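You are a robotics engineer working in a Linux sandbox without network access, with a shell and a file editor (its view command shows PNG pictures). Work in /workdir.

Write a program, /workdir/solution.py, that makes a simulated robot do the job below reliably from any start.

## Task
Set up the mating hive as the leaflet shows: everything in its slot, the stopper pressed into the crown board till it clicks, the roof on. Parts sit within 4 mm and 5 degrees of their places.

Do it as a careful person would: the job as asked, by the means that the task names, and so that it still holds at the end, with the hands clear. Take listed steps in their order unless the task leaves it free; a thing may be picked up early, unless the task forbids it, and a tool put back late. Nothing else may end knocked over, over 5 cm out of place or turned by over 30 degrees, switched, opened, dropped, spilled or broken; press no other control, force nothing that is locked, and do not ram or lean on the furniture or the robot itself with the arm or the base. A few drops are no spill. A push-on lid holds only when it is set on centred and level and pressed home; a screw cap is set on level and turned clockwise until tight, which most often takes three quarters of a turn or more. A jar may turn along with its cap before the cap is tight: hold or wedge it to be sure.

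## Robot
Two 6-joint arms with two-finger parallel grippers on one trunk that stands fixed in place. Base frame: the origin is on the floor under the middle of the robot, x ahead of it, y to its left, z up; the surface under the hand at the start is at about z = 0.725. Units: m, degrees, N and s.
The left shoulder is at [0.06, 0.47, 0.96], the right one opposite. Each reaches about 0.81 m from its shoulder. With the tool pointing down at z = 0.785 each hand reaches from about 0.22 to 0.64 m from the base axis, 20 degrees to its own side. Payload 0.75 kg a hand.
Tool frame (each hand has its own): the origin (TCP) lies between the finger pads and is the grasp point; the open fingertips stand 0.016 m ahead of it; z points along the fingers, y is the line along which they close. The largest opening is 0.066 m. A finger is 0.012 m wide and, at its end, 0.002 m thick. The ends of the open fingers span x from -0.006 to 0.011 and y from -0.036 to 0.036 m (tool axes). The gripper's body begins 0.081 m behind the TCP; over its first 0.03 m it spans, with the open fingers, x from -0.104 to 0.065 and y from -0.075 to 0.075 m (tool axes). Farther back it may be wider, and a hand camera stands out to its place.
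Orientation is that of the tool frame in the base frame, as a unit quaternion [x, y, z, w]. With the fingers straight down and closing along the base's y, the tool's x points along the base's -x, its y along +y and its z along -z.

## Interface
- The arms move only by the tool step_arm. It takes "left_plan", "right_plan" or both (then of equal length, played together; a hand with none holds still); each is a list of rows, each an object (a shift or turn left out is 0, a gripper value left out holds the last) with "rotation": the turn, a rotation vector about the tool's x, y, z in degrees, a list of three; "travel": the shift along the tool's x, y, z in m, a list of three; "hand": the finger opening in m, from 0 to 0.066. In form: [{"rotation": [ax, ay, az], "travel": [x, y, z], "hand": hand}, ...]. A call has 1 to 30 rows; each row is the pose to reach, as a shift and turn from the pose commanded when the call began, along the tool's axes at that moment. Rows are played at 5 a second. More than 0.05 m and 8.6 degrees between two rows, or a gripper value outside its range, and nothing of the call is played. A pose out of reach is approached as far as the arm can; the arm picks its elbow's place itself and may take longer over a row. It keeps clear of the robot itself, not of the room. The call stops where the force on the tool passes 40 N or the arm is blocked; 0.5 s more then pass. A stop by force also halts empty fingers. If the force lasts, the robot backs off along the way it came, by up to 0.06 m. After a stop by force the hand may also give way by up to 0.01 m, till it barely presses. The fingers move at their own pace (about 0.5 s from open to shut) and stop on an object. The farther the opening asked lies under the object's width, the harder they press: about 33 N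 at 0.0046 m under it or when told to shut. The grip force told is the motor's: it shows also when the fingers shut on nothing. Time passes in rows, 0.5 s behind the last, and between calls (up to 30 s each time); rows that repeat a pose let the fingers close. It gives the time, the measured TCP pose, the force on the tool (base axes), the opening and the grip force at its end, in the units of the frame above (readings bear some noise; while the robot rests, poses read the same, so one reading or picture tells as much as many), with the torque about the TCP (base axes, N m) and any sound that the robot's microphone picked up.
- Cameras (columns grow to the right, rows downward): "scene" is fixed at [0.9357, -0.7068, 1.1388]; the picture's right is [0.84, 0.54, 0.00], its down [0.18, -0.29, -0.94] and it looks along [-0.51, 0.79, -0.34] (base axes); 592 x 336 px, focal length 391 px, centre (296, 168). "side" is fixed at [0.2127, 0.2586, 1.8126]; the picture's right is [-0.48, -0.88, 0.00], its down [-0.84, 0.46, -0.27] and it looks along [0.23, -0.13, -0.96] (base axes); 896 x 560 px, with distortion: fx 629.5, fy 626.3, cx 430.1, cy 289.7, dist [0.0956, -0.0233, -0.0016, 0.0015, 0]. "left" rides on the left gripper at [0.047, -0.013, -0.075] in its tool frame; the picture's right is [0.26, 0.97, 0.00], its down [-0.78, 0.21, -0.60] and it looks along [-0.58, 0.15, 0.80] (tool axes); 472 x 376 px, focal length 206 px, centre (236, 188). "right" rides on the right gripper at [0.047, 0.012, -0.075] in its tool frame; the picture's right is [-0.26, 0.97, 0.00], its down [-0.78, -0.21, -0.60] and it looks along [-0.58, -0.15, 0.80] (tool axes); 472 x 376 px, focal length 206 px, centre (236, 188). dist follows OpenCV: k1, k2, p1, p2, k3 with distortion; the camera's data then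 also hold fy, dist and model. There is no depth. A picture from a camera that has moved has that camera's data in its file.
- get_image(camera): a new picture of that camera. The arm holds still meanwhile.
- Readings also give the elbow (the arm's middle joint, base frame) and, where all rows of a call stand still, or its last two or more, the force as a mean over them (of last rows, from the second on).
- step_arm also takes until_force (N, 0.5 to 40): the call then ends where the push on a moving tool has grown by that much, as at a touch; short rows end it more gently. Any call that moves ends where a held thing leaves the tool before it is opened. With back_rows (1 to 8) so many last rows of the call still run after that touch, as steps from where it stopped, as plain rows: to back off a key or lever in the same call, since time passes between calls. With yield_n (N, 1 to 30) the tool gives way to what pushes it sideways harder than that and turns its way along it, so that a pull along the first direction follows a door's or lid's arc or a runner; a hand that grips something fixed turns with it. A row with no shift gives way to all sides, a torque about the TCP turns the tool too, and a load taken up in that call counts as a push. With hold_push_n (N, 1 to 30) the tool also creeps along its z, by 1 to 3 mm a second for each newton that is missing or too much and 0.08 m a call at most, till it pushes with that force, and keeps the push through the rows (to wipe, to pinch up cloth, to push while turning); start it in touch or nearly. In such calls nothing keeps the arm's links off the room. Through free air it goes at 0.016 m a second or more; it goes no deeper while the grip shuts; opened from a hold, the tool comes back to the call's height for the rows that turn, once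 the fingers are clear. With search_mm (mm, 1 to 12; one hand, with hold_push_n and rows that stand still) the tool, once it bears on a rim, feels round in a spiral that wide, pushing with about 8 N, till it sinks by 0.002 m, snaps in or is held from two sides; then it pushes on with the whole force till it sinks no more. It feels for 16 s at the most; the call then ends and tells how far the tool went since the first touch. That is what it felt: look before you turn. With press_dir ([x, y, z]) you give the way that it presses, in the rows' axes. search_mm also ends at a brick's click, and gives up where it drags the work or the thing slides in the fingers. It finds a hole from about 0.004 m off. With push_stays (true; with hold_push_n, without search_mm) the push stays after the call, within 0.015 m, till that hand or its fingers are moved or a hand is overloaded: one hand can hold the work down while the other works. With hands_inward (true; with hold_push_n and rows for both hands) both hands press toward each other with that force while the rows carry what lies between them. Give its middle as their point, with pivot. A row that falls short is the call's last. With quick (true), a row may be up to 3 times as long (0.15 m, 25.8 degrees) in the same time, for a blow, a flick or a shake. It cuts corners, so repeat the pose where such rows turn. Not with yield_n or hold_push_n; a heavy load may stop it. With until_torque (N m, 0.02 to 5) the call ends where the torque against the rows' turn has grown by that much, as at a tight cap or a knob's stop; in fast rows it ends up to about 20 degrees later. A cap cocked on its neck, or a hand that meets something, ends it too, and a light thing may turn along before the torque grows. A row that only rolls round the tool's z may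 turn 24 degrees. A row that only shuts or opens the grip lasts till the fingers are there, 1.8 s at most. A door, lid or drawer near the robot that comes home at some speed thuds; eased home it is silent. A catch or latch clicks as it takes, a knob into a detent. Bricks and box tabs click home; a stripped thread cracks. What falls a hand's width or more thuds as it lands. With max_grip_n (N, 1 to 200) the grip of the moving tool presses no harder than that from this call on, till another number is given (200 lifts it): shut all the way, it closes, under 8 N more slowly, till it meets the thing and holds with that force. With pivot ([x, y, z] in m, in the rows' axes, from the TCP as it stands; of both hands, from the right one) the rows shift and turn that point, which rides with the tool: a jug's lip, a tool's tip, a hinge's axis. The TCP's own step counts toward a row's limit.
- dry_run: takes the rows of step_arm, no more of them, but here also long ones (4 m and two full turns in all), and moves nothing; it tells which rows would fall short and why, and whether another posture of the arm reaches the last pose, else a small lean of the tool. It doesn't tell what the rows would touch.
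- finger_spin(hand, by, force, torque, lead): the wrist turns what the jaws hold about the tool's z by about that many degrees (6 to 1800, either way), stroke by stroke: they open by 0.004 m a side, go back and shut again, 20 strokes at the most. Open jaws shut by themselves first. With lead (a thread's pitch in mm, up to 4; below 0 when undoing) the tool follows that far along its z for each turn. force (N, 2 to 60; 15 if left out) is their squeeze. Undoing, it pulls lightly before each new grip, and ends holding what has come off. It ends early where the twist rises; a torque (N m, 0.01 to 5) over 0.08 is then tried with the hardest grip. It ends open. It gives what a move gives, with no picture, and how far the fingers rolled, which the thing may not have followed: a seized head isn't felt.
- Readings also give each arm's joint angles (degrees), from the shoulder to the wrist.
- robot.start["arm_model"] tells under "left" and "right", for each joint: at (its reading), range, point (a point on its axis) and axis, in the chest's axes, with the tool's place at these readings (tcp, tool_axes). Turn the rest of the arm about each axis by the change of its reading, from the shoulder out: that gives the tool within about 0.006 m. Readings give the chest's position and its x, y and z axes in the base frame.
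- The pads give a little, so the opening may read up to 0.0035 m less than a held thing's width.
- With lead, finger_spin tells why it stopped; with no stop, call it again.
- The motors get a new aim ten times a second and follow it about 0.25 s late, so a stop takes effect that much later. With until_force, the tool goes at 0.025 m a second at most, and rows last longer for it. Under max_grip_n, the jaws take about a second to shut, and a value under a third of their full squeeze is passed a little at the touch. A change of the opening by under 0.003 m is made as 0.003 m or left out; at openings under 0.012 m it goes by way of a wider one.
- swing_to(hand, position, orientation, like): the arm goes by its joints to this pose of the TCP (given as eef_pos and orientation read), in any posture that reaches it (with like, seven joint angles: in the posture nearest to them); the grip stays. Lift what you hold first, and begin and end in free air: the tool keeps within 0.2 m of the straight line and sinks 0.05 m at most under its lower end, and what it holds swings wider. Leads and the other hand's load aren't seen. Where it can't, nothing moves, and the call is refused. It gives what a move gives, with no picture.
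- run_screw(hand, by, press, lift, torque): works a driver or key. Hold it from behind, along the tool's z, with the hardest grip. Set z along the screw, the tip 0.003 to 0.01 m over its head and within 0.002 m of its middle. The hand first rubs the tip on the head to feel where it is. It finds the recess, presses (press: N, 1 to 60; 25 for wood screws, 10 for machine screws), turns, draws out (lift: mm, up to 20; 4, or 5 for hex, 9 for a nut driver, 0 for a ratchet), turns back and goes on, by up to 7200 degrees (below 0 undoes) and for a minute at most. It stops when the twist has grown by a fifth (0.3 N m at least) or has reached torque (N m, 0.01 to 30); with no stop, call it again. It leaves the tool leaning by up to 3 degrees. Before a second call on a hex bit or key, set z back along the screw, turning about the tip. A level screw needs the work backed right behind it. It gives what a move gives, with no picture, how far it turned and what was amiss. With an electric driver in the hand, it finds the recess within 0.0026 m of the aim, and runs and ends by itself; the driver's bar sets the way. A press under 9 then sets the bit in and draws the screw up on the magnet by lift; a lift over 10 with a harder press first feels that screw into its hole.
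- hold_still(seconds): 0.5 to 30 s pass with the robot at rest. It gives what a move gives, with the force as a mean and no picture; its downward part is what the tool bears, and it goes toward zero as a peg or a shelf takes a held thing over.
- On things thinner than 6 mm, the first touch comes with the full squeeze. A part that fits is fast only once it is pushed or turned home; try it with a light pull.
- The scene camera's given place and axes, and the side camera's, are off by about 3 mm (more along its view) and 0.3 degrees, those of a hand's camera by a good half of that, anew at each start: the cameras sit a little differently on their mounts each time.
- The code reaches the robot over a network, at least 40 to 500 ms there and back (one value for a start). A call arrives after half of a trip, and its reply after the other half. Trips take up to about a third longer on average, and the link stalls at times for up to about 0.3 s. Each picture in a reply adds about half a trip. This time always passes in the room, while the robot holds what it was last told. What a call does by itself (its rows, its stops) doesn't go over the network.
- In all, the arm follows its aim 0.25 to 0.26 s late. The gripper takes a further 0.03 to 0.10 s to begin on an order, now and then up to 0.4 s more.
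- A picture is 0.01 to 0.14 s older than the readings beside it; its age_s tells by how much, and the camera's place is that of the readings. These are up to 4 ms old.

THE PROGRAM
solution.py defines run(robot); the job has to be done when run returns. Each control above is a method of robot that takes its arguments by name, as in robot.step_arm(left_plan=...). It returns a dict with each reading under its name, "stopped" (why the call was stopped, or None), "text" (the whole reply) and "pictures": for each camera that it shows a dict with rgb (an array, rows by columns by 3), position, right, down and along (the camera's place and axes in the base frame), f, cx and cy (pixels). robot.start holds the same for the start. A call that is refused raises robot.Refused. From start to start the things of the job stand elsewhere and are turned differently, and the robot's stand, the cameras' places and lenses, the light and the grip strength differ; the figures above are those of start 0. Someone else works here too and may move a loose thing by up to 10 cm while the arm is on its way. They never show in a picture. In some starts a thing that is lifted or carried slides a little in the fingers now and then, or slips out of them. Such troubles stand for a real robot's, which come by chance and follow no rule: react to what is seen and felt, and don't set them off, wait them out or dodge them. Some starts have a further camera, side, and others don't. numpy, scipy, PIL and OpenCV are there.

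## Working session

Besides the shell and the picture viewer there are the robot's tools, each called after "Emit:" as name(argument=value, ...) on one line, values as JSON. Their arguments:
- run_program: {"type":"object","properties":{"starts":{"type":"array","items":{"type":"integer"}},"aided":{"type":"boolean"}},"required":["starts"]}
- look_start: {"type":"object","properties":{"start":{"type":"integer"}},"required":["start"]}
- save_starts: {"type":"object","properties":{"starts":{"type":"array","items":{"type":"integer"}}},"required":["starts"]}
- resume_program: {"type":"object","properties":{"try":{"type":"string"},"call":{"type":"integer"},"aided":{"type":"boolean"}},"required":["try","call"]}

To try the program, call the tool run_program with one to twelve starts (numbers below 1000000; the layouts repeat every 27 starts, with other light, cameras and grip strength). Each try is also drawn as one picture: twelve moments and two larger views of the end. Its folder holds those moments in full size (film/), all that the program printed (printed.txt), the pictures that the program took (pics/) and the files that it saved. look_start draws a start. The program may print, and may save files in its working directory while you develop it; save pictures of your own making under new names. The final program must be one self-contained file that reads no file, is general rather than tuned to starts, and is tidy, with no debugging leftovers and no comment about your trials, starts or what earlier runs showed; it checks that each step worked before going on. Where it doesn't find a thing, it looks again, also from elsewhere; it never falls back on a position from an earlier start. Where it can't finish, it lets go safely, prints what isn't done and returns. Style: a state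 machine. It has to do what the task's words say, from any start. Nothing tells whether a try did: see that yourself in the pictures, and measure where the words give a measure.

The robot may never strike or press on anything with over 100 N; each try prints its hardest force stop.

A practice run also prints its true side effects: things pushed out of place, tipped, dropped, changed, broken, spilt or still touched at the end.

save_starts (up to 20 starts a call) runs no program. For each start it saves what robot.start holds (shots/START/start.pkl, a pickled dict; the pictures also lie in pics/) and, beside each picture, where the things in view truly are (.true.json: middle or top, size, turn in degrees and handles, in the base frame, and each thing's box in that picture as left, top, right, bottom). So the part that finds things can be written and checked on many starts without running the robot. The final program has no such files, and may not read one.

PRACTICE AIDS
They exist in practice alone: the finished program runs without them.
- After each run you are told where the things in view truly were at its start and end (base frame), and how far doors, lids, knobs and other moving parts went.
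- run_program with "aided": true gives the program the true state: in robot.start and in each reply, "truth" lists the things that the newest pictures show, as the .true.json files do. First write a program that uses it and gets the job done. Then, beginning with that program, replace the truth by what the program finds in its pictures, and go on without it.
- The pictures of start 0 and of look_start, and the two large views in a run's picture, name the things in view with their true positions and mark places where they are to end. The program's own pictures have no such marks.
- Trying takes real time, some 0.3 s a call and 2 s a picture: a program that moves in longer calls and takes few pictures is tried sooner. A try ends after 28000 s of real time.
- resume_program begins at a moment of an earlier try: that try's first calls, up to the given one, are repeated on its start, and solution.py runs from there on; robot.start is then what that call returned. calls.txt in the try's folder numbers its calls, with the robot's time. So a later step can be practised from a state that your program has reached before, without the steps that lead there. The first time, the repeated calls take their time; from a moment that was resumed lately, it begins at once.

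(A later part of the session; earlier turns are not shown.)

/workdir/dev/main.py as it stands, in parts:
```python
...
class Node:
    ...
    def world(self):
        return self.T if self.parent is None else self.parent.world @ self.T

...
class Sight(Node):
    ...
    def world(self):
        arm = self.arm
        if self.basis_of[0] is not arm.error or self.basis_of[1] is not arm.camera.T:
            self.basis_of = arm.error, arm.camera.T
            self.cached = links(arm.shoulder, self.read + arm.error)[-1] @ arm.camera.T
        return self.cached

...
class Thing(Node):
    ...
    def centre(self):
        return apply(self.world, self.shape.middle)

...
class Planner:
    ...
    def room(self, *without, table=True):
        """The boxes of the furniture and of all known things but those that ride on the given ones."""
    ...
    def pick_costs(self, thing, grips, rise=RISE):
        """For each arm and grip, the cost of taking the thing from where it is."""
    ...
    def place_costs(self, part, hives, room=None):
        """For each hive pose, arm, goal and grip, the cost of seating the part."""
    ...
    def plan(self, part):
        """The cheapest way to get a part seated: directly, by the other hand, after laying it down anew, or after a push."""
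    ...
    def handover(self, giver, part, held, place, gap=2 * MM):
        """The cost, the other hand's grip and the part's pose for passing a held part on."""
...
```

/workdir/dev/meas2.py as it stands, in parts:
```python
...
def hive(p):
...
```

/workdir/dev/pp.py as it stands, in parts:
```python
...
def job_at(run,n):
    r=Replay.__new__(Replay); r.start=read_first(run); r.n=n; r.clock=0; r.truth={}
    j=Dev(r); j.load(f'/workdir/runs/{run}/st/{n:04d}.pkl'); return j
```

```bash
cd /workdir/runs; cat 057_start1030/log.txt | cut -c1-200 | sed -n 14,140p
```

```text
  23    56s match r hive 0.56/146 roof 0.63/34 holder 0.52/58 board 0.67/72 exclud 0.39/24 fr1 0.64/86 fr2 0.45/88 fr3 0.47/96 fr4 0.54/44  1.0s hive[-2.  1. -0.] y+1 t0/0 roof[-7. -2. -0.] y+1 t0/0
  24    62s spot mating hive 10 True 0.62/762 [0.39 0.05 0.78] 4.6s hive[-1.  1. -0.] y+1 t0/0
  24    62s spot leaflet 10 True 0.61/398 [ 0.66 -0.04  0.86] 1.7s 
  24    62s spot slide holder 10 True 0.55/149 [ 0.28 -0.29  0.74] 1.1s holder[8. 0. 0.] y+1 t0/0
  24    62s spot stopper 10 True 0.72/79 [ 0.44 -0.42  0.74] 0.9s stoppe[9. 4. 0.] y-87 t0/0
  24    62s spot entrance slide 10 True 0.61/79 [ 0.24 -0.27  0.73] 5.6s slide[ 6. -2. -4.] y+0 t92/81
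  26    79s match r hive 0.61/274 roof 0.59/15 leafle 0.82/16 holder 0.56/95 board 0.73/8 feeder 0.63/87 holder 0.57/115 stoppe 0.62/56 fr1 0.66/111 fr2 0.69/88 fr3 0.70/20  0.8s hive[ 3.  4. -0.] y+1
  28    84s match r leafle 0.74/11 holder 0.55/245 feeder 0.68/120 holder 0.59/128 stoppe 0.70/42 fr1 0.52/58 fr2 0.71/124 fr3 0.56/91 fr4 0.53/141 LOST ['queen excluder'] 1.4s hive[ 2.  3. -0.] y+1 t
  28    84s spot queen excluder 2 False  [ 0.44 -0.32  0.79] 0.4s 
  28    84s spot entrance slide 2 True 0.60/117 [ 0.24 -0.27  0.73] 5.5s slide[6. 0. 0.] y+1 t82/81
  30    95s match r hive 0.74/95 leafle 0.82/105 holder 0.30/111 feeder 0.60/16 holder 0.65/100 slide 0.54/27 stoppe 0.69/46 fr1 0.83/113 fr2 0.67/129 fr3 0.54/131 fr4 0.86/139  0.7s hive[-0.  1. -0.]
  32    99s match r hive 0.41/4 leafle 0.50/142 holder 0.32/214 board 0.40/3 feeder 0.58/109 holder 0.70/59 slide 0.45/6 stoppe 0.73/33 fr1 0.80/49 fr2 0.83/65 fr3 0.82/84 fr4 0.52/160  0.8s hive[-0. 
  32    99s spot queen excluder 2 False  [ 0.44 -0.32  0.79] 0.4s 
  34   105s match r hive 0.80/44 leafle 0.60/131 holder 0.53/253 feeder 0.77/15 stoppe 0.61/41 fr1 0.73/26 fr2 0.45/59 fr3 0.50/111 fr4 0.55/116  0.7s hive[ 2. -0. -0.] y+0 t0/0 roof[-3. -3. -0.] y+1 
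  34   105s spot queen excluder 3 False  [ 0.44 -0.32  0.79] 0.5s 
  36   112s match r leafle 0.54/2 holder 0.44/227 feeder 0.57/70 holder 0.67/65 slide 0.43/31 stoppe 0.63/31 fr2 0.61/34 fr3 0.67/186 fr4 0.70/110  0.7s hive[ 2. -1. -0.] y+0 t0/0 roof[-3. -2. -0.] y+
  36   112s spot queen excluder 4 True 0.43/299 [ 0.44 -0.32  0.79] 0.5s exclud[7. 1. 0.] y+0 t3/2
  36   112s ALL hive[ 1. -1. -0.] y+1 t0/0 roof[-3. -3. -0.] y+1 t0/0 holder[5. 1. 0.] y+0 t0/0 board[-6.  0.  0.] y-2 t0/0 feeder[3. 1. 0.] y+0 t0/0 holder[ 5. -0.  0.] y+0 t0/0 slide[ 7. -1.  3.] y+
Sliding the hive within reach
  36   112s take left mating hive tilt 0 q [-57.  44.  70.   0.  66.  16.] w 14.0
  38   142s match l hive 0.69/512 fr1 0.71/117  0.3s hive[-2.  0. -0.] y+1 t0/0 fr1[-0.  4.  2.] y+0 t1/0
  41   146s match l hive 0.58/414  0.2s hive[-2.  1. -0.] y+1 t0/0
  43   150s    lower True [-0.6  0.8 -1.3] miss 1.2 F [-0.5, 0.5, 1.3]
  44   151s    width 13.8
  46   154s match l hive 0.55/199  0.2s hive[-3.  1.  0.] y+1 t0/0
  48   157s match l hive 0.55/188  0.2s hive[-4.  1.  1.] y+1 t0/0
  50   160s match l hive 0.54/190  0.2s hive[-4.  2.  1.] y+1 t0/0
  52   164s match l hive 0.54/190  0.2s hive[-5.  2.  0.] y+1 t0/0
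  60   178s match l hive 0.65/714  0.3s hive[-3. -1.  0.] y+1 t0/0
Taking the entrance slide
  60   178s take right entrance slide tilt 14 q [ 42.  22. 130.  22.  36. -83.] w 60.0
  64   220s match r holder 0.60/198 feeder 0.61/122 holder 0.61/107 slide 0.50/104 fr3 0.70/65 fr4 0.54/19  1.3s holder[3. 2. 0.] y+1 t0/0 feeder[-0.  0.  0.] y+1 t0/0
  66   224s match r slide 0.59/188  0.1s slide[ 3. -1.  0.] y+1 t82/81
  68   228s    lower True [0.2 0.6 0.8] miss 0.7 F [0.5, 0.7, 1.5]
  69   229s    width 51.5
   [70] stopped in row 5 (right hand): the held thing left the tool; the commanded pose is now the measured one
Trouble: the right arm was stopped (stopped in row 5 (right hand): the held thing left the tool; the commanded pose is now the measured one)
  76   241s match r hive 0.61/163 roof 0.65/46 leafle 0.30/2 holder 0.61/175 board 0.72/29 feeder 0.45/100 holder 0.75/148 stoppe 0.45/4 exclud 0.28/63 fr3 0.60/78 fr4 0.63/162  1.2s hive[-2.  2.  0.]
  78   248s match r hive 0.68/113 holder 0.65/171 feeder 0.70/154 holder 0.76/106 exclud 0.36/3 fr1 0.35/16 fr2 0.42/12 fr3 0.43/7 fr4 0.31/2  0.6s hive[-3.  2.  0.] y+1 t0/0 roof[-10.  -8.  -0.] y+1 
  78   248s spot entrance slide 2 True 0.49/93 [ 0.25 -0.2   0.76] 6.8s slide[1. 0. 3.] y+1 t180/180
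Trouble: no way to take the entrance slide
  80   272s match r hive 0.74/201 holder 0.67/120 feeder 0.69/178 holder 0.79/146 fr1 0.70/93 fr2 0.57/11  0.6s hive[-3.  1.  0.] y+1 t0/0 roof[-10.  -9.  -0.] y+1 t0/0
  84   284s match l hive 0.65/315 holder 0.65/45 feeder 0.76/136 holder 0.78/80 stoppe 0.23/11 fr2 0.51/6 fr3 0.64/80 fr4 0.62/98 LOST ['queen excluder'] 1.6s hive[-2.  1.  0.] y+1 t0/0 roof[-9. -9. -
  84   284s spot entrance slide 2 False  [ 0.25 -0.2   0.76] 3.5s 
  86   294s match r hive 0.65/183 leafle 0.85/90 holder 0.52/87 board 0.04/3 feeder 0.59/109 holder 0.74/132 stoppe 0.58/16 fr1 0.79/176 fr2 0.55/188 fr3 0.66/62 fr4 0.26/4  1.0s hive[-1.  2.  0.] y+1
  86   294s spot entrance slide 3 True 0.47/108 [ 0.25 -0.2   0.75] 8.8s slide[3. 1. 1.] y+0 t179/180
  88   307s match r hive 0.52/5 leafle 0.81/71 feeder 0.51/52 holder 0.72/68 slide 0.53/60 stoppe 0.77/34 LOST ['frame holder'] 1.3s hive[-1.  3.  0.] y+2 t0/0 roof[-8. -9. -0.] y+1 t0/0
  91   318s match r hive 0.66/68 leafle 0.75/81 feeder 0.65/221 holder 0.63/59 slide 0.56/59 stoppe 0.67/41  0.4s hive[-1.  3.  0.] y+2 t0/0 roof[-8. -9. -0.] y+1 t0/0
  91   318s spot frame holder 2 True 0.26/300 [ 0.45 -0.23  0.74] 4.9s holder[3. 4. 0.] y+0 t0/0
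  91   318s spot queen excluder 2 False  [ 0.43 -0.32  0.79] 0.6s 
  93   328s match r hive 0.60/92 roof 0.41/9 leafle 0.46/74 holder 0.33/229 board 0.71/37 holder 0.70/140 stoppe 0.63/49 fr1 0.61/94 fr2 0.65/103 fr3 0.66/119 fr4 0.52/147  1.2s hive[-2.  1.  0.] y+1 
  93   328s spot queen excluder 3 False  [ 0.44 -0.32  0.79] 3.5s 
  96   341s match r hive 0.41/69 leafle 0.86/72 holder 0.41/254 feeder 0.56/59 holder 0.70/66 slide 0.40/42 stoppe 0.78/42 fr1 0.60/21 fr2 0.44/75 fr3 0.61/70 fr4 0.84/176  1.1s hive[1. 3. 0.] y+1 t0/
  96   341s spot queen excluder 4 True 0.37/246 [ 0.44 -0.32  0.79] 4.3s exclud[7. 5. 1.] y+1 t3/2
Trouble: no way to take the entrance slide
  98   368s match r hive 0.60/229 holder 0.39/13 feeder 0.70/227 holder 0.60/119  0.6s hive[1. 5. 0.] y+1 t0/0 roof[-6. -8. -0.] y+0 t0/0
 100   373s match r hive 0.50/157 holder 0.66/96 feeder 0.70/197 holder 0.75/105 stoppe 0.75/33 fr3 0.56/5 fr4 0.57/37  1.6s hive[-2.  5.  0.] y+1 t0/0 roof[-7. -8. -0.] y+0 t0/0
 100   373s spot entrance slide 2 True 0.54/69 [ 0.26 -0.19  0.75] 3.5s slide[4. 6. 1.] y+1 t180/180
Trouble: no way to take the entrance slide
 102   397s match r hive 0.67/226 holder 0.57/7 feeder 0.70/229 holder 0.80/135  0.6s hive[-2.  3.  0.] y+1 t0/0 roof[-7. -8. -0.] y+0 t0/0
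 106   410s match l hive 0.60/386 leafle 0.66/59 holder 0.67/152 feeder 0.73/172 holder 0.83/111 exclud 0.13/2 fr1 0.44/54 fr2 0.61/79 fr3 0.64/83 fr4 0.57/81  1.4s hive[-2.  4.  0.] y+1 t0/0 roof[-7.
 106   410s spot entrance slide 2 False  [ 0.26 -0.19  0.75] 3.5s 
 108   420s match r hive 0.66/193 leafle 0.88/87 holder 0.45/89 board 0.16/5 feeder 0.62/115 holder 0.72/132 stoppe 0.47/14 fr1 0.80/178 fr2 0.55/182 fr3 0.69/89  1.1s hive[-1.  4.  0.] y+1 t0/0 roof[
 108   420s spot entrance slide 3 True 0.52/117 [ 0.25 -0.19  0.75] 8.2s slide[ 2.  4. -1.] y+1 t180/180
The entrance slide has to wait till there is room
Trouble: no way to take the entrance slide
 111   453s match r hive 0.59/353 roof 0.66/86 leafle 0.71/3 holder 0.48/237 board 0.60/59 feeder 0.68/192 holder 0.68/80 fr1 0.38/14 fr2 0.53/133 fr3 0.53/67 fr4 0.81/151  2.3s hive[-1.  4.  0.] y+1 
 113   459s match r hive 0.71/312 roof 0.57/7 leafle 0.83/43 holder 0.56/172 feeder 0.64/161 holder 0.83/137 stoppe 0.74/22 fr1 0.44/45 fr2 0.55/74 fr3 0.61/76 fr4 0.58/103 LOST ['queen excluder'] 2.1
 113   459s spot entrance slide 2 True 0.48/72 [ 0.24 -0.18  0.76] 5.0s slide[-7. 18.  3.] y+1 t0/180
 115   471s match r hive 0.19/2 leafle 0.84/80 holder 0.33/131 feeder 0.66/52 holder 0.73/110 slide 0.28/84 stoppe 0.67/40 fr1 0.78/52 fr2 0.57/73 fr3 0.63/82 fr4 0.85/147  0.7s hive[-4.  3.  0.] y+1 
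 117   476s match r hive 0.81/18 leafle 0.70/149 holder 0.50/277 stoppe 0.72/41 fr1 0.79/118 fr2 0.78/106 fr3 0.54/122 fr4 0.56/99  0.8s hive[-5.  0.  0.] y+1 t0/0 roof[-12.   1.  -0.] y+1 t0/0
 117   476s spot queen excluder 2 False  [ 0.44 -0.32  0.79] 2.6s 
 119   484s match r hive 0.74/53 leafle 0.81/62 holder 0.32/217 board 0.66/57 holder 0.48/19 stoppe 0.70/19 fr1 0.79/125 fr2 0.82/118 fr3 0.80/119 fr4 0.59/168  1.2s hive[-5. -0.  0.] y+1 t0/0 roof[-1
 119   484s spot queen excluder 3 True 0.41/282 [ 0.43 -0.32  0.79] 4.3s exclud[4. 2. 1.] y+1 t3/2
Taking the queen excluder
 119   484s take right queen excluder tilt 3 q [ 23.  24. 104.  -3.  54.  36.] w 4.0
 121   494s match r holder 0.59/188 stoppe 0.59/37 exclud 0.46/98 fr1 0.78/126 fr2 0.74/152 fr3 0.56/134 fr4 0.84/230  0.8s holder[2. 1. 0.] y+1 t0/0 holder[ 2. -2.  0.] y+0 t0/0
 124   498s match r exclud 0.31/85  0.1s exclud[3. 3. 1.] y+1 t2/2
 126   502s    lower True [ 0.2 -0.   0.7] miss 0.4 F [1.0, 0.2, 2.3]
 127   504s    width 2.9
 130   509s match r exclud 0.46/64  0.1s exclud[ 4.  3. -0.] y+1 t2/2
 135   522s match rl exclud 0.44/132 hive 0.63/921 | off [  3.5  -2.8 126.5] [-1.5 -0.7 -0.7]  1.1s exclud[-0.  1.  0.] y+0 t2/2 hive[-0.  2.  0.] y+1 t0/0
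 137   527s    lower True [-0.  -0.3 -0.2] miss 0.4 F [0.5, 0.5, 1.6]
 139   527s match rl exclud 0.43/121 hive 0.63/876 | off [ -0.1   0.2 108.5] [-0.1  0.1  0.2]  1.2s exclud[-0.  1.  0.] y+0 t0/0 hive[-0.  2.  0.] y+1 t0/0
 140   530s    lower True [ 0.  -0.6  0.7] miss 0.9 F [0.7, 0.5, 1.5]
 142   530s match rl exclud 0.45/118 hive 0.63/852 | off [  0.    0.3 103.2] [ 0.1 -0.1 -0.1]  1.0s exclud[-0.  1.  0.] y+0 t0/0 hive[-0.  2.  0.] y+1 t0/0
 143   533s    lower True [-0.3  0.5  0.1] miss 0.6 F [-0.2, 0.8, 1.5]
 145   533s match rl exclud 0.47/114 hive 0.64/820 | off [ 0.2 -0.2 96.4] [-0.   0.1 -0. ]  1.0s exclud[-0.  1.  0.] y+0 t0/0 hive[-0.  2.  0.] y+1 t0/0
 150   543s    lower True [ 0.3 -0.2  0.1] miss 0.4 F [0.4, 0.4, 5.9]
 152   543s match rl exclud 0.47/48 hive 0.62/533 | off [ 0.6 -4.  -1.4] [-2.2  0.   0.2]  0.8s exclud[ 1.  2. -1.] y+0 t2/0 hive[0. 1. 0.] y+1 t0/0
 159   553s match rl exclud 0.32/128 hive 0.63/841 | off [-2.  -2.4 -0. ] [-1.2  1.2  0.3]  1.1s exclud[ 1.  2. -0.] y+0 t2/0 hive[0. 1. 0.] y+1 t0/0
Taking the fondant feeder
 159   553s take right fondant feeder tilt 0 q [ 59.  22. 110.   0.  48. -40.] w 8.0
 162   564s match r hive 0.69/388 holder 0.54/148 feeder 0.66/220 slide 0.25/49 exclud 0.60/51 fr1 0.68/83 fr2 0.48/65 fr3 0.49/24  1.1s hive[-1.  0.  0.] y+1 t0/0 holder[3. 1. 0.] y+0 t0/0
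 165   569s match r feeder 0.64/196  0.2s feeder[ 1. -0.  0.] y+0 t0/0
 167   573s    lower True [ 0.3 -0.1 -0.9] miss 0.5 F [0.7, -0.1, 1.5]
 168   575s    width 7.7
 171   580s match r feeder 0.64/157  0.2s feeder[1. 0. 0.] y+1 t0/0
 174   586s match rl feeder 0.54/245 hive 0.64/561 | off [  0.4   1.9 124.9] [ 0.6 -0.1  0.1]  1.1s feeder[-0.  1.  0.] y+1 t1/1 hive[-1.  1.  0.] y+1 t0/0
 176   590s    lower True [-0.2  0.1  0.1] miss 0.3 F [4.2, 7.2, -2.3]
 178   590s match rl feeder 0.54/240 hive 0.64/536 | off [  0.2  -0.5 109.2] [-0.1  0.   0. ]  1.0s feeder[-0.  0.  1.] y+1 t0/0 hive[-1.  1.  0.] y+1 t0/0
 179   593s    lower True [-0.2  0.4 -0.1] miss 0.8 F [0.3, 1.1, -1.8]
 181   593s match rl feeder 0.51/233 hive 0.63/541 | off [  0.3  -0.9 102.3] [-0.2  0.   0.1]  1.0s feeder[-0.  1.  1.] y+0 t0/0 hive[-0.  1.  0.] y+1 t0/0
 183   598s    lower True [-0.6 -0.7 -0. ] miss 1.1 F [-0.7, 1.1, -1.5]
 185   598s match rl feeder 0.47/227 hive 0.64/552 | off [ 0.7  0.5 96.5] [ 0.  -0.  -0.1]  1.0s feeder[-0.  1.  0.] y+1 t0/0 hive[-0.  1.  0.] y+1 t0/0
 188   604s    lower True [ 0.6 -0.1  0.8] miss 0.8 F [0.4, 0.1, -1.5]
 190   604s match rl feeder 0.51/226 hive 0.64/546 | off [-0.4  0.2 91.4] [ 0.1 -0.1  0. ]  1.0s feeder[0. 0. 1.] y+1 t0/0 hive[-0.  1.  0.] y+1 t0/0
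 191   606s    lower True [ 0.4 -0.4 -0.1] miss 0.8 F [0.8, 1.0, -1.0]
 193   606s match rl feeder 0.50/203 hive 0.65/544 | off [-0.6  0.3 84.6] [0.1 0.2 0.1]  1.0s feeder[0. 1. 0.] y+1 t0/0 hive[-0.  1.  0.] y+1 t0/0
 197   616s    lower True [0.4 0.5 0.5] miss 0.7 F [0.9, 1.1, -1.5]
 199   616s match rl feeder 0.45/105 hive 0.60/612 | off [ 1.1 -0.8  0.4] [ 0.1 -0.5  0. ]  0.9s feeder[-1.  0. -0.] y+1 t0/0 hive[-1.  0.  0.] y+1 t0/0
 206   626s match rl feeder 0.54/225 hive 0.65/845 | off [-0.2 -0.4  0.1] [0.2 0.3 0. ]  1.2s feeder[0. 0. 1.] y+1 t0/0 hive[-0.  1.  0.] y+1 t0/0
Taking the comb frame 1
 206   626s take right comb frame 1 tilt 1 q [  39.   40.   74.   -1.   65. -129.] w 18.0
 208   630s match r hive 0.61/315 holder 0.31/104 fr1 0.89/234 fr2 0.58/94 fr3 0.60/174 fr4 0.75/140  0.9s hive[-1. -0.  0.] y+1 t0/0 holder[2. 1. 0.] y+1 t0/0
 211   636s match r fr1 0.64/123 holder 0.36/71  0.3s fr1[2. 2. 1.] y+0 t2/0 holder[2. 0. 0.] y+0 t0/0
 213   640s    lower True [-0.5  0.9 -0.4] miss 1.1 F [-1.8, -1.7, 1.9]
 214   641s    width 17.3
 217   646s match r fr1 0.51/92  0.1s fr1[ 1.  3. -0.] y+1 t1/0
 221   656s match rl fr1 0.52/348 hive 0.65/938 | off [ -0.7  -2.4 114.7] [-1.5  0.3  0.5]  1.5s fr1[-2.  2.  1.] y+1 t2/2 hive[-2.  1.  0.] y+1 t0/0
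 227   668s    lower True [-0.1 -0.4 -0.1] miss 0.4 F [0.6, 1.5, 2.0]
 229   668s match rl fr1 0.56/227 hive 0.64/663 | off [ 1.6 -0.6 18.4] [-0.5 -1.3  0.1]  1.5s fr1[-3.  1.  0.] y+1 t1/1 hive[-3.  0.  0.] y+1 t0/0
 234   678s    lower True [ 0.1 -0.2 -0.6] miss 0.5 F [0.4, 1.0, 1.4]
 236   678s match rl fr1 0.57/199 hive 0.64/624 | off [-0.3  0.7 11.8] [0.1 0.  0.1]  1.3s fr1[-3.  0. -0.] y+1 t0/0 hive[-3.  0.  0.] y+1 t0/0
 238   682s    lower True [-0.7  0.5 -1.5] miss 1.1 F [4.0, 6.5, -0.8]
 240   682s match rl fr1 0.53/180 hive 0.66/611 | off [ 0.8 -0.6  5.2] [-0.1 -0.2 -0. ]  1.1s fr1[-3.  0.  0.] y+1 t0/0 hive[-3.  0.  0.] y+1 t0/0
 245   690s    lower True [0.2 0.1 1.1] miss 0.8 F [0.0, -1.8, 3.5]
```

```bash
cd /workdir/dev; cat pp.py; cat src/f_parts.py; ls ../runs/057_start1025/st
```

```text
from dev import *
from world import topmap
def job_at(run,n):
    r=Replay.__new__(Replay); r.start=read_first(run); r.n=n; r.clock=0; r.truth={}
    j=Dev(r); j.load(f'/workdir/runs/{run}/st/{n:04d}.pkl'); return j


# ------------------------------------------------------------------ grips and places

Grip = namedtuple("Grip", "T width opening cost final")
RELEASE = 5 * MM
PAD = shift(3, 0, 6)
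BACK_OFF = 40
HALF_TURN = (EYE, rz(180))
SEEN = 0.24
QUARTERS, FAN = (0, 90, 180, 270), range(-45, 46, 15)
X, Y, Z = np.eye(3)


def pinches(point, across, width, slack, tilts=range(-60, 61, 10), cost=0.0, final=True, toward=(0, 0, -1)):
    """Grips that pinch a point (mm) across a direction, each tilted about that direction."""
    return [Grip(pose(np.array(point) * MM, np.c_[np.cross(y, toward), y, toward]) @ ry(tilt) @ inv(PAD),
                 width * MM, (width + slack) * MM, cost + (tilt / 45) ** 2, final)
            for y in (unit(across), -unit(across)) for tilt in tilts]


def grip_gaps(grips, at, room, leaving=False, far=0.008):
    """The least gap to the room of the gripper on its way into, or out of, each grip of a thing at a pose."""
    poses = np.array([g.T for g in grips])
    openings = np.array([g.width + RELEASE - 2 * MM if leaving else g.opening for g in grips])
    way = np.array([shift(z=-back) for back in (0, BACK_OFF / 2, BACK_OFF)])
    gaps = np.zeros(len(grips))
    for opening in set(openings):
        same = openings == opening
        gaps[same] = gripper(opening).gaps(at @ poses[same, None] @ way, room, far).reshape(-1, len(way)).min(1)
    return gaps


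class Thing(Node):
    """A thing on the table. turns: poses of it with much the same outline. rests: the ways it lies, the usual one first.
    tumbles: it may have fallen, and lie anyhow. known: its pose holds now. seen: its pose tells where to look.
    placed: it stays where it is, whether it shows or not."""

    def __init__(self, name, shape, turns=(EYE,), rests=(EYE,), grips=(), mass=0.0, tumbles=False):
        super().__init__(name)
        self.shape, self.turns, self.rests, self.mass, self.tumbles = shape, turns, rests, mass, tumbles
        self.known = self.seen = self.placed = False
        self.grips = [g for g, gap in zip(grips, grip_gaps(grips, EYE, shape.solid)) if gap > 0.2 * MM] if grips else []

    def boxes(self):
        return self.shape.solid.moved(self.world)

    def centre(self):
        return apply(self.world, self.shape.middle)

    def doubt(self, size=1.0):
        """How the thing may have moved: in the fingers, in its slot, or about on the table."""
        if isinstance(self.parent, Arm):
            return self.at_pads(spread(1.5, 0.1, 1.5, 0.1, 2.5, 0.1)) * size
        about = adjoint(pose(self.shape.middle, self.T[:3, :3].T))
        if self.parent is not None:
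            return about @ spread(1, 1, 0.6, 0.5, 0.5, 0.6) * size
        return about @ (spread(2, 2, 0, 0, 0, 1.5) if self.lies_flat() else spread(1.5, 1.5, 1, 1.2, 1.2, 1.5)) * size

    def least_share(self):
        """The share of its edges that has to show. Cork hardly stands out against the crown board."""
        if self.placed or self.parent and self.shape is STOPPER:
            return 0
        return SEEN / 2 if isinstance(self.parent, Arm) else SEEN

    def at_pads(self, doubt):
        return adjoint(inv(self.T) @ PAD) @ doubt

    def lies_flat(self):
        level = any(self.T[2, :3] @ rest[2, :3] > 0.9999 for rest in self.rests)
        return level and self.shape is not SLIDE and abs(apply(self.T, self.shape.hull)[:, 2].min() - TABLE) < 0.3 * MM


class Part(Thing):
    """A thing that goes into the hive. goals: its right poses there. stops: where it is lined up
    on its way in, as shifts from the goal along the hive's axes. stands: it may be laid on the table.
    proud: how many mm too high it may look at its last stop, well short of where it could catch."""

    def __init__(self, name, shape, place, alike, stops, stands=True, proud=4.5, **more):
        super().__init__(name, shape, **more)
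        self.stands, self.proud = stands, proud
        self.goals = [shift(*place) @ T for T in alike]
        self.stops = [shift(*stop) for stop in stops]
        showing = apply(self.goals[0], shape.hull)[:, 2] > 0.095
        self.marks = shape.hull[showing] if showing.any() else shape.hull

    def off(self, T, goal):
        """How far the corners that show in the hive are from their places."""
        if self.shape is STOPPER:
            return apply(T, self.shape.middle[None]) - apply(goal, self.shape.middle[None])
        return apply(T, self.marks) - apply(goal, self.marks)


def above(*heights):
    return [(0, 0, h) for h in heights]


def turns_about(shape, *turns):
    return [pose(shape.middle) @ T @ pose(-shape.middle) for T in turns]


def make_slide():
    middle = shift(0, 1.7, 28)
    turns = [middle @ ry(a) @ rz(b) @ inv(middle) for a in QUARTERS for b in (0, 180)]
    grips = pinches((0, -11, 48), X, 16, 11, range(-30, 31, 10), toward=unit((0, 1, -1)))
    for height, skew, roll in product((18, 28, 38, 48), (0, -11, 11, -22, 22), (0, -12, 12)):
        R = (ry(skew) @ rz(roll))[:3, :3]
        cost = ((height - 33) / 15) ** 2 + (skew / 12) ** 2 + (roll / 9) ** 2
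        width = (50 + 0.2 * abs(skew)) / R[0, 0]
        grips += pinches((0, 2.5, height), R @ X, width, 66 - width, range(-84, 85, 12), cost, False, toward=R @ -Y)
    for (y, z, length, lean), x in product(((1.7, 28, 56, 0), (-2.1, 30.6, 60, 26)), (0, -5, 5, -14, 14)):
        R = rx(lean)[:3, :3]
        grips += pinches((x, y, z), R @ Z, length, 66 - length, range(-56, 57, 8), 3 + lean / 10 + abs(x) / 10, False, toward=R @ -Y)
    return Part("entrance slide", SLIDE, (PORCH, -70.4, 12), [EYE],
                [(0, -25, 60), (0, -4, 37), *above(35, 28.5, 0)],
                turns=turns, rests=(rx(64), rx(-90)), grips=grips, mass=0.015, tumbles=True)


def rim_pinches(thickness, slack, side):
    """Grips on the faces of a plate: at its top to seat it, and all round to pass it on."""
    grips = [g for y in (-20, 0, 20) for g in pinches((0, y, 85), X, thickness, slack, cost=abs(y) / 30)]
    for sign, (y, z, rise) in product((-1, 1), ((side, 82, -1), (side, 60, -1), (side, 40, 0), (side - 10, 12, 1), (10, 12, 9))):
        grips += pinches((0, sign * y, z), X, thickness, slack, FAN, 1 + (z < 50), False, toward=unit((0, -sign, rise)))
    return grips


def make_excluder():
    return Part("queen excluder", EXCLUDER, (46, 0, 12), HALF_TURN, above(125, 109, 102.5, 96.5, 0), stands=False,
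                grips=rim_pinches(4, 18, 47), mass=0.03, rests=(ry(90),), turns=turns_about(EXCLUDER, EYE, rx(90)))


def make_feeder():
    grips = pinches((0, 0, 85), Y, 8, 24) + pinches((0, 0, 90), Y, 8, 24, cost=0.5)
    grips += [g for x in (-4, 4) for g in pinches((x, 0, 95), Y, 8, 24, (-44, -38, -32, 32, 38, 44), 2, False)]
    for y, z in ((-1, 0), (1, 0), (0, -1)):
        grips += pinches((0, 30 * y, 48 + 30 * z), X, 49, 17, FAN, 2, False, toward=(0, -y, -z))
    return Part("fondant feeder", FEEDER, (79.5, 0, 12), HALF_TURN, above(125, 109, 102.5, 96.5, 91, 84.5, 0), grips=grips,
                mass=0.15, rests=(EYE, ry(90), rx(90)), turns=turns_about(FEEDER, *map(rx, QUARTERS)))


def make_frames():
    grips = rim_pinches(18, 14, 44)
    for face, end, (x, y) in product((-1, 1), (-1, 1), ((4, 57.5), (6.5, 57))):
        grips += pinches((x * face, y * end, 83.5), Z, 9, 16, range(-48, 49, 12), x / 2, False, toward=-face * X)
    return [Part(f"comb frame {k + 1}", FRAME, (x, 0, 23), HALF_TURN, above(112, 19, 12.5, 6.5, 0), stands=False, grips=grips,
                 mass=0.04, rests=(EYE, ry(90)), turns=turns_about(FRAME, *map(rx, QUARTERS)))
            for k, x in enumerate(np.take(FRAME_SLOTS, (2, 3, 1, 0)))]


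def make_crown():
    grips = [g for x in (-1, 1) for g in pinches((51 * x, 0, 18), Y, 17, 20) + pinches((67.5 * x, 0, 18), X, 55, 11, cost=1)]
    for x, y in ((-1, 0), (1, 0), (0, -1), (0, 1)):
        grips += pinches((105 * x, 45 * y + 35 * x, 3), Z, 6, 18, FAN, 3, False, toward=(-x, -y, 0))
    return Part("crown board", CROWN, (0, 0, 112), HALF_TURN, above(35, 9, 0), proud=3, grips=grips, mass=0.09)


def make_stopper():
    around, grips = [rz(a) for a in range(0, 360, 30)], []
    for T in around[:6]:
        grips += [g._replace(T=g.T @ shift(z=-4.5)) for g in pinches((0, 0, 19), T[:3, 0], 26, 20, FAN)]
        grips += pinches((0, 0, 5), T[:3, 0], 24, 22, range(-90, 91, 30), 2, False, toward=Z)
    return Part("stopper", STOPPER, (0, 0, 112), around, above(35, 10, 2), proud=2.4, grips=grips, mass=0.005,
                rests=(EYE, rx(85.3), rx(180)), turns=turns_about(STOPPER, EYE, rx(180), *(T @ rx(88) for T in around)))


def make_roof():
    grips = pinches((0, 0, 58), Y, 20, 20, range(-32, 33, 16))
    for x in (-1, 1):
        grips += pinches((13 * x, 0, 58), Y, 20, 20, (-5, 5), 2.6, toward=unit((-x, 0, -1)))
    return Part("hive roof", ROOF, (0, 0, 104), HALF_TURN, above(51, 19, 0), grips=grips, mass=0.2)


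def make_parts():
    """The parts in the leaflet's order."""
    return [make_slide(), make_excluder(), make_feeder(), *make_frames(), make_crown(), make_stopper(), make_roof()]


def make_hive():
    places = [((x, y, 80), Y) for x in (0, -80, 80) for y in (-59, 59)] + [((x, 0, 80), X) for x in (-112, 112)]
    walls = [g for p, across in places for g in pinches(p, across, 14, 20, FAN, abs(p[0]) / 80, False)]
    return Thing("mating hive", HIVE, HALF_TURN, grips=walls, mass=0.25)
0028.pkl
0048.pkl
0072.pkl
0090.pkl
0113.pkl
0128.pkl
0145.pkl
0166.pkl
0186.pkl
0201.pkl
0216.pkl
0232.pkl
0250.pkl
```

```bash
cd /workdir/runs; grep -v "match\|lower" 054_start1025/log.txt | cut -c1-160 | sed -n 8,45p; cd /workdir/dev; sed -n 1,200p src/b_things.py | grep -n -i -A22 "^SLIDE"
```

```text
  24    88s spot slide holder 10 True 0.64/223 [ 0.37 -0.3   0.74] 1.9s holder[ 8. -4.  0.] y-1 t0/0
  24    88s spot stopper 10 True 0.52/75 [ 0.39 -0.43  0.74] 1.2s stoppe[ 7. -4.  0.] y-84 t0/0
  24    88s spot entrance slide 10 True 0.39/141 [ 0.59 -0.42  0.73] 10.1s slide[ 6. -8.  3.] y-1 t116/64
  29   124s spot entrance slide 2 True 0.48/124 [ 0.59 -0.42  0.73] 8.1s slide[ 5. -8.  1.] y-1 t64/64
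  29   124s ALL hive[11. -7. -0.] y-1 t0/0 roof[ 19. -13.  -0.] y-1 t0/0 holder[ 7. -7.  0.] y-1 t0/0 board[ 16. -10.   0.] y-1 t0/0 feeder[10. -2.  0.] y-0 t0/
Sliding the hive within reach
  29   124s take right mating hive tilt 0 q [ 49.  57.  45.   0.  78. 142.] w 14.0
  40   176s    width 13.8
Taking the entrance slide
  54   207s take right entrance slide tilt 26 q [ -2.  43.  91.  36.  31. 108.] w 50.0
  62   227s    width 48.8
Passing it to the other hand
  66   239s take left entrance slide tilt 64 q [-33.   4. 101. -68.  52.  89.] w 16.0
  81   268s    width 14.9
Taking the queen excluder
 112   320s take right queen excluder tilt 2 q [14. 36. 82. -2. 62. 13.] w 4.0
 120   339s    width 2.8
Taking the fondant feeder
 157   407s take right fondant feeder tilt 0 q [ 61.  47.  63.   0.  70. -86.] w 8.0
 167   436s    width 7.6
Taking the comb frame 1
 212   511s take right comb frame 1 tilt 10 q [33. 41. 73. -7. 58. 35.] w 18.0
Trouble: the fingers met something on their way to the comb frame 1
Taking the comb frame 1
 225   543s take right comb frame 1 tilt 10 q [30. 52. 51.  4. 86. 29.] w 18.0
 234   563s    width 17.2
Taking the comb frame 2
 279   650s take right comb frame 2 tilt 1 q [  28.   43.   68.   -1.   69. -153.] w 18.0
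 288   678s    width 17.2
Taking the comb frame 3
 325   744s take right comb frame 3 tilt 19 q [  25.   29.   96.  -12.   37. -147.] w 18.0
 334   766s    width 17.2
Taking the comb frame 4
 384   861s take right comb frame 4 tilt 31 q [ 23.  22. 113. -36.  20.  53.] w 18.0
 393   883s    width 17.2
Taking the crown board
 439   962s take left crown board tilt 30 q [-24.  56.  66.  24.  33. 137.] w 55.0
 448   982s    width 54.2
```

```bash
cd /workdir/dev; cat > q1.py <<'E'
from pp import *
run='057_start1025'
for n in (28,48,72,90,113,128,145,166,250):
    j=job_at(run,n); P=j.planner; s=j.slide
    P.searching=False
    pick=P.pick_costs(s,s.grips); place=P.place_costs(s,j.hive.world[None],P.room(s,j.hive))[0].min(1)
    pl=P.plan(s)
    print(n,'hive',j.hive.world[:2,3],'%.0f'%math.degrees(math.atan2(j.hive.world[1,0],j.hive.world[0,0])),'slide',s.centre(),'pick',pick.min(1),'place',place.min(1),'plan %.1f'%pl.cost,pl.arm and pl.arm.name,bool(pl.push))
    for k in np.argsort(pick + [4 * g.final for g in s.grips], axis=None)[:5]:
        a,g=np.unravel_index(k,pick.shape)
        print('    ',a,g,'%.1f'%pick[a,g],s.grips[g].final,'w%.0f'%(s.grips[g].width*1000),[round(float(P.handover(j.arms[a],s,s.grips[g],place[1-a],gap*MM)[0]),1) for gap in (2,4)])
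E
python q1.py
```

```text
28 hive [ 0.49 -0.03] 88 slide [ 0.58 -0.42  0.73] pick [ inf 0.92] place [inf inf] plan inf left False
     1 430 0.9 False w50 [inf, inf]
     1 429 0.9 False w50 [inf, inf]
     1 412 1.1 False w50 [inf, inf]
     1 414 1.1 False w50 [inf, inf]
     1 413 1.1 False w50 [inf, inf]
48 hive [ 0.39 -0.08] 59 slide [ 0.59 -0.42  0.73] pick [ inf 1.41] place [ inf 0.41] plan 14.8 right False
     1 790 1.4 False w50 [inf, inf]
     1 807 1.4 False w50 [inf, inf]
     1 430 1.4 False w50 [inf, inf]
     1 429 1.5 False w50 [inf, inf]
     1 412 1.5 False w50 [inf, inf]
72 hive [ 0.39 -0.08] 59 slide [ 0.31 -0.42  0.73] pick [ inf 0.11] place [ inf 0.25] plan 13.4 right False
     1 792 0.1 False w50 [inf, inf]
     1 807 0.1 False w50 [inf, inf]
     1 793 0.2 False w50 [inf, inf]
     1 791 0.2 False w50 [inf, inf]
     1 806 0.2 False w50 [inf, inf]
90 hive [ 0.39 -0.08] 59 slide [ 0.3  -0.43  0.73] pick [ inf 0.11] place [ inf 0.25] plan 13.4 right False
     1 792 0.1 False w50 [inf, inf]
     1 807 0.1 False w50 [inf, inf]
     1 808 0.2 False w50 [inf, inf]
     1 791 0.2 False w50 [inf, inf]
     1 806 0.2 False w50 [inf, inf]
113 hive [ 0.39 -0.08] 59 slide [ 0.29 -0.39  0.73] pick [ inf 0.11] place [ inf 0.25] plan 13.4 right False
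     1 807 0.1 False w50 [inf, inf]
     1 792 0.1 False w50 [inf, inf]
     1 793 0.2 False w50 [inf, inf]
     1 806 0.2 False w50 [inf, inf]
     1 808 0.2 False w50 [inf, inf]
128 hive [ 0.39 -0.08] 59 slide [ 0.27 -0.41  0.73] pick [ inf 0.11] place [ inf 0.25] plan 13.4 right False
     1 807 0.1 False w50 [inf, inf]
     1 792 0.1 False w50 [inf, inf]
     1 808 0.2 False w50 [inf, inf]
     1 806 0.5 False w50 [inf, inf]
     1 791 0.5 False w50 [inf, inf]
145 hive [ 0.39 -0.08] 59 slide [ 0.27 -0.44  0.73] pick [ inf 0.13] place [ inf 0.25] plan 13.4 right False
     1 807 0.1 False w50 [inf, inf]
     1 792 0.2 False w50 [inf, inf]
     1 808 0.2 False w50 [inf, inf]
     1 806 0.6 False w50 [inf, inf]
     1 791 0.6 False w50 [inf, inf]
166 hive [ 0.39 -0.08] 59 slide [ 0.29 -0.42  0.73] pick [ inf 0.11] place [ inf 0.25] plan 13.4 right False
     1 807 0.1 False w50 [inf, inf]
     1 806 0.2 False w50 [inf, inf]
     1 793 0.4 False w50 [inf, inf]
     1 428 0.5 False w50 [inf, inf]
     1 429 0.5 False w50 [inf, inf]
250 hive [ 0.38 -0.08] 60 slide [ 0.27 -0.41  0.73] pick [ inf 0.11] place [ inf 0.25] plan 13.4 right False
     1 807 0.1 False w50 [inf, inf]
     1 806 0.2 False w50 [inf, inf]
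     1 428 0.9 False w50 [inf, inf]
     1 429 0.9 False w50 [inf, inf]
     1 1207 1.0 False w50 [inf, inf]
```

```bash
cd /workdir/runs; cat 057_start1030/log.txt | cut -c1-190 | awk '$1>=380 || !($1+0)' | tail -130
```

```text
Sliding the hive within reach
Taking the entrance slide
   [70] stopped in row 5 (right hand): the held thing left the tool; the commanded pose is now the measured one
Trouble: the right arm was stopped (stopped in row 5 (right hand): the held thing left the tool; the commanded pose is now the measured one)
Trouble: no way to take the entrance slide
Trouble: no way to take the entrance slide
Trouble: no way to take the entrance slide
The entrance slide has to wait till there is room
Trouble: no way to take the entrance slide
Taking the queen excluder
Taking the fondant feeder
Taking the comb frame 1
Taking the comb frame 2
Taking the comb frame 3
Taking the comb frame 4
 381   911s match rl fr4 0.39/145 hive 0.69/638 | off [-0.3 -1.1  8.1] [-0.4 -0.  -0.1]  0.8s fr4[-2.  6.  0.] y+2 t0/0 hive[-3.  3.  0.] y+2 t0/0
 386   919s    lower True [-0.1 -0.4  1. ] miss 0.5 F [6.3, 7.7, -1.6]
 388   919s match rl fr4 0.41/140 hive 0.69/614 | off [0.2 0.3 1.1] [-0.  -0.  -0.1]  0.9s fr4[-2.  6.  0.] y+2 t0/0 hive[-2.  3.  0.] y+2 t0/0
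 395   929s match rl fr4 0.57/200 hive 0.67/908 | off [1.2 0.5 1.3] [-0.3 -0.2 -0.1]  1.1s fr4[-3.  5.  0.] y+2 t0/0 hive[-3.  4.  0.] y+2 t0/0
Taking the entrance slide
 395   929s take right entrance slide tilt 56 q [  26.   33.  131.   78.   58. -159.] w 50.0
 398   942s match r hive 0.62/140 holder 0.56/73 holder 0.77/13 slide 0.43/111  0.5s hive[-2.  3.  0.] y+1 t0/0 holder[2. 3. 0.] y+1 t0/0
 400   945s match r slide 0.30/168  0.1s slide[-8. 19. -1.] y+1 t0/180
 402   949s    lower True [ 0.  -0.3  0.7] miss 0.5 F [-2.4, -1.9, 1.7]
 403   950s    width 49.0
 406   954s match r slide 0.25/150  0.1s slide[-7. 19. -1.] y+1 t1/180
Passing it to the other hand
 407   959s take left entrance slide tilt 51 q [ -46.   20.   79.  -46.   52. -110.] w 16.0
 411   968s match lr slide 0.30/199  0.3s slide[-1. 23. -6.] y+0 t16/164
 415   973s match lr slide 0.27/207  0.3s slide[-1. 23. -5.] y+0 t16/164
 417   977s    lower True [ 0.1  0.  -0.4] miss 0.2 F [-2.9, 3.3, -0.7]
Trouble: the entrance slide is not between the fingers
 423   985s match r slide 0.26/141  0.1s slide[-1. 24. -6.] y-0 t17/164
Passing it to the other hand
 425  1002s take left entrance slide tilt 51 q [ -46.   19.   79.  -46.   51. -110.] w 16.0
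 429  1009s match lr slide 0.30/195  0.3s slide[-1. 23. -5.] y+0 t16/165
 433  1014s match lr slide 0.26/202  0.3s slide[-1. 24. -4.] y+0 t15/164
 435  1018s    lower True [-0.3 -0.4  0.8] miss 0.6 F [-2.2, 3.2, -1.0]
Trouble: the entrance slide is not between the fingers
 440  1025s match r slide 0.28/159  0.1s slide[-2. 24. -5.] y+0 t18/164
Passing it to the other hand
 442  1032s take left entrance slide tilt 61 q [-44.  19.  85. -63.  48.  86.] w 16.0
 446  1039s match lr slide 0.24/242  0.3s slide[-0. 24. -5.] y+1 t16/166
 450  1043s match lr slide 0.21/309  0.4s slide[-0. 23. -4.] y+1 t16/166
 453  1049s    lower True [-0.4 -0.6 -1.2] miss 0.9 F [-3.8, 2.6, -1.0]
Trouble: the entrance slide is not between the fingers
 459  1058s match r slide 0.28/142  0.1s slide[-1. 23. -6.] y+1 t14/167
Passing it to the other hand
 461  1074s take left entrance slide tilt 51 q [ -46.   20.   79.  -47.   51. -109.] w 16.0
 465  1081s match lr slide 0.31/202  0.3s slide[-0. 22. -5.] y+1 t16/164
 469  1085s match lr slide 0.28/210  0.3s slide[-0. 23. -5.] y+1 t16/164
 471  1090s    lower True [-0.  -0.2  0.1] miss 0.3 F [-3.6, 4.2, -1.0]
Trouble: the entrance slide is not between the fingers
 477  1098s match r slide 0.26/147  0.2s slide[-1. 23. -5.] y+1 t17/164
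Passing it to the other hand
 479  1118s take left entrance slide tilt 51 q [ -46.   19.   79.  -46.   51. -109.] w 16.0
 483  1125s match lr slide 0.29/200  0.3s slide[-1. 23. -5.] y+1 t16/164
 487  1129s match lr slide 0.27/203  0.3s slide[-0. 23. -4.] y+1 t16/164
 489  1134s    lower True [ 0.9 -0.2  0.6] miss 1.0 F [-3.8, 4.2, 0.0]
Trouble: the entrance slide is not between the fingers
 495  1142s match r slide 0.26/142  0.2s slide[-1. 23. -5.] y+1 t16/164
Passing it to the other hand
 497  1150s take left entrance slide tilt 52 q [ -46.   20.   79.  -47.   51. -109.] w 16.0
 501  1157s match lr slide 0.30/199  0.4s slide[-1. 23. -4.] y+1 t16/164
 505  1161s match lr slide 0.26/209  0.4s slide[-0. 22. -4.] y+1 t16/164
 508  1167s    lower True [-0.6 -0.5 -1.1] miss 0.9 F [0.3, 0.5, 1.5]
Trouble: the entrance slide is not between the fingers
Not done: entrance slide, crown board, stopper, hive roof
 526  1230s END placed ['exclud', 'feeder', 'fr1', 'fr2', 'fr3', 'fr4'] real 1543s
```

```bash
cd /workdir/dev; cat ovs.sh; ls ../runs/057_start1030/ov | tr '\n' ' ' | cut -c1-3000
```

```text
#!/bin/bash
# ovs.sh RUN scale n...
r=$(ls -d /workdir/runs/$1* | head -1); s=$2; shift; shift
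python3 - "$r" "$s" "$@" <<'P'
import sys,glob,cv2,numpy as np
r,s=sys.argv[1],float(sys.argv[2]); T=[]
for n in sys.argv[3:]:
    f=sorted(glob.glob(f'{r}/ov/{int(n.split("_")[0]):04d}_{n.split("_")[1] if "_" in n else ""}*'))[0]; im=cv2.imread(f)
    for k in range(im.shape[1]//944):
        t=cv2.resize(im[:,944*k:944*k+944],None,fx=s,fy=s,interpolation=cv2.INTER_AREA); cv2.putText(t,n,(5,20),0,.7,(0,255,255),2); T.append(t)
c=min(len(T),int(1500/(944*s)))
while len(T)%c: T.append(T[0]*0)
cv2.imwrite('/workdir/v/a.png',np.vstack([np.hstack(T[i:i+c]) for i in range(0,len(T),c)]))
P
0003_sboard.jpg 0003_shive.jpg 0005_m.jpg 0007_m.jpg 0007_sroof.jpg 0009_m.jpg 0011_m.jpg 0015_m.jpg 0015_sholder.jpg 0017_m.jpg 0017_sfeeder.jpg 0019_m.jpg 0021_m.jpg 0023_m.jpg 0024_shive.jpg 0024_sholder.jpg 0024_sleafle.jpg 0024_sslide.jpg 0024_sstoppe.jpg 0026_m.jpg 0028_m.jpg 0028_sslide.jpg 0030_m.jpg 0032_m.jpg 0034_m.jpg 0036_m.jpg 0036_sexclud.jpg 0038_m.jpg 0041_m.jpg 0046_m.jpg 0048_m.jpg 0050_m.jpg 0052_m.jpg 0060_m.jpg 0064_m.jpg 0066_m.jpg 0076_m.jpg 0078_m.jpg 0078_sslide.jpg 0080_m.jpg 0084_m.jpg 0086_m.jpg 0086_sslide.jpg 0088_m.jpg 0091_m.jpg 0091_sholder.jpg 0093_m.jpg 0096_m.jpg 0096_sexclud.jpg 0098_m.jpg 0100_m.jpg 0100_sslide.jpg 0102_m.jpg 0106_m.jpg 0108_m.jpg 0108_sslide.jpg 0111_m.jpg 0113_m.jpg 0113_sslide.jpg 0115_m.jpg 0117_m.jpg 0119_m.jpg 0119_sexclud.jpg 0121_m.jpg 0124_m.jpg 0130_m.jpg 0135_m.jpg 0139_m.jpg 0142_m.jpg 0145_m.jpg 0152_m.jpg 0159_m.jpg 0162_m.jpg 0165_m.jpg 0171_m.jpg 0174_m.jpg 0178_m.jpg 0181_m.jpg 0185_m.jpg 0190_m.jpg 0193_m.jpg 0199_m.jpg 0206_m.jpg 0208_m.jpg 0211_m.jpg 0217_m.jpg 0221_m.jpg 0229_m.jpg 0236_m.jpg 0240_m.jpg 0247_m.jpg 0254_m.jpg 0256_m.jpg 0259_m.jpg 0266_m.jpg 0270_m.jpg 0277_m.jpg 0282_m.jpg 0285_m.jpg 0288_m.jpg 0295_m.jpg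 0298_m.jpg 0301_m.jpg 0308_m.jpg 0313_m.jpg 0322_m.jpg 0325_m.jpg 0328_m.jpg 0332_m.jpg 0339_m.jpg 0341_m.jpg 0344_m.jpg 0351_m.jpg 0356_m.jpg 0364_m.jpg 0373_m.jpg 0381_m.jpg 0388_m.jpg 0395_m.jpg 0398_m.jpg 0400_m.jpg 0406_m.jpg 0411_m.jpg 0415_m.jpg 0423_m.jpg 0429_m.jpg 0433_m.jpg 0440_m.jpg 0446_m.jpg 0450_m.jpg 0459_m.jpg 0465_m.jpg 0469_m.jpg 0477_m.jpg 0483_m.jpg 0487_m.jpg 0495_m.jpg 0501_m.jpg 0505_m.jpg 
```

```bash
cd /workdir/dev; ./ovs.sh 057_start1030 0.52 64 66 78_ss 108_ss 113_ss 398 400 406 411
```

```text
(no output)
```

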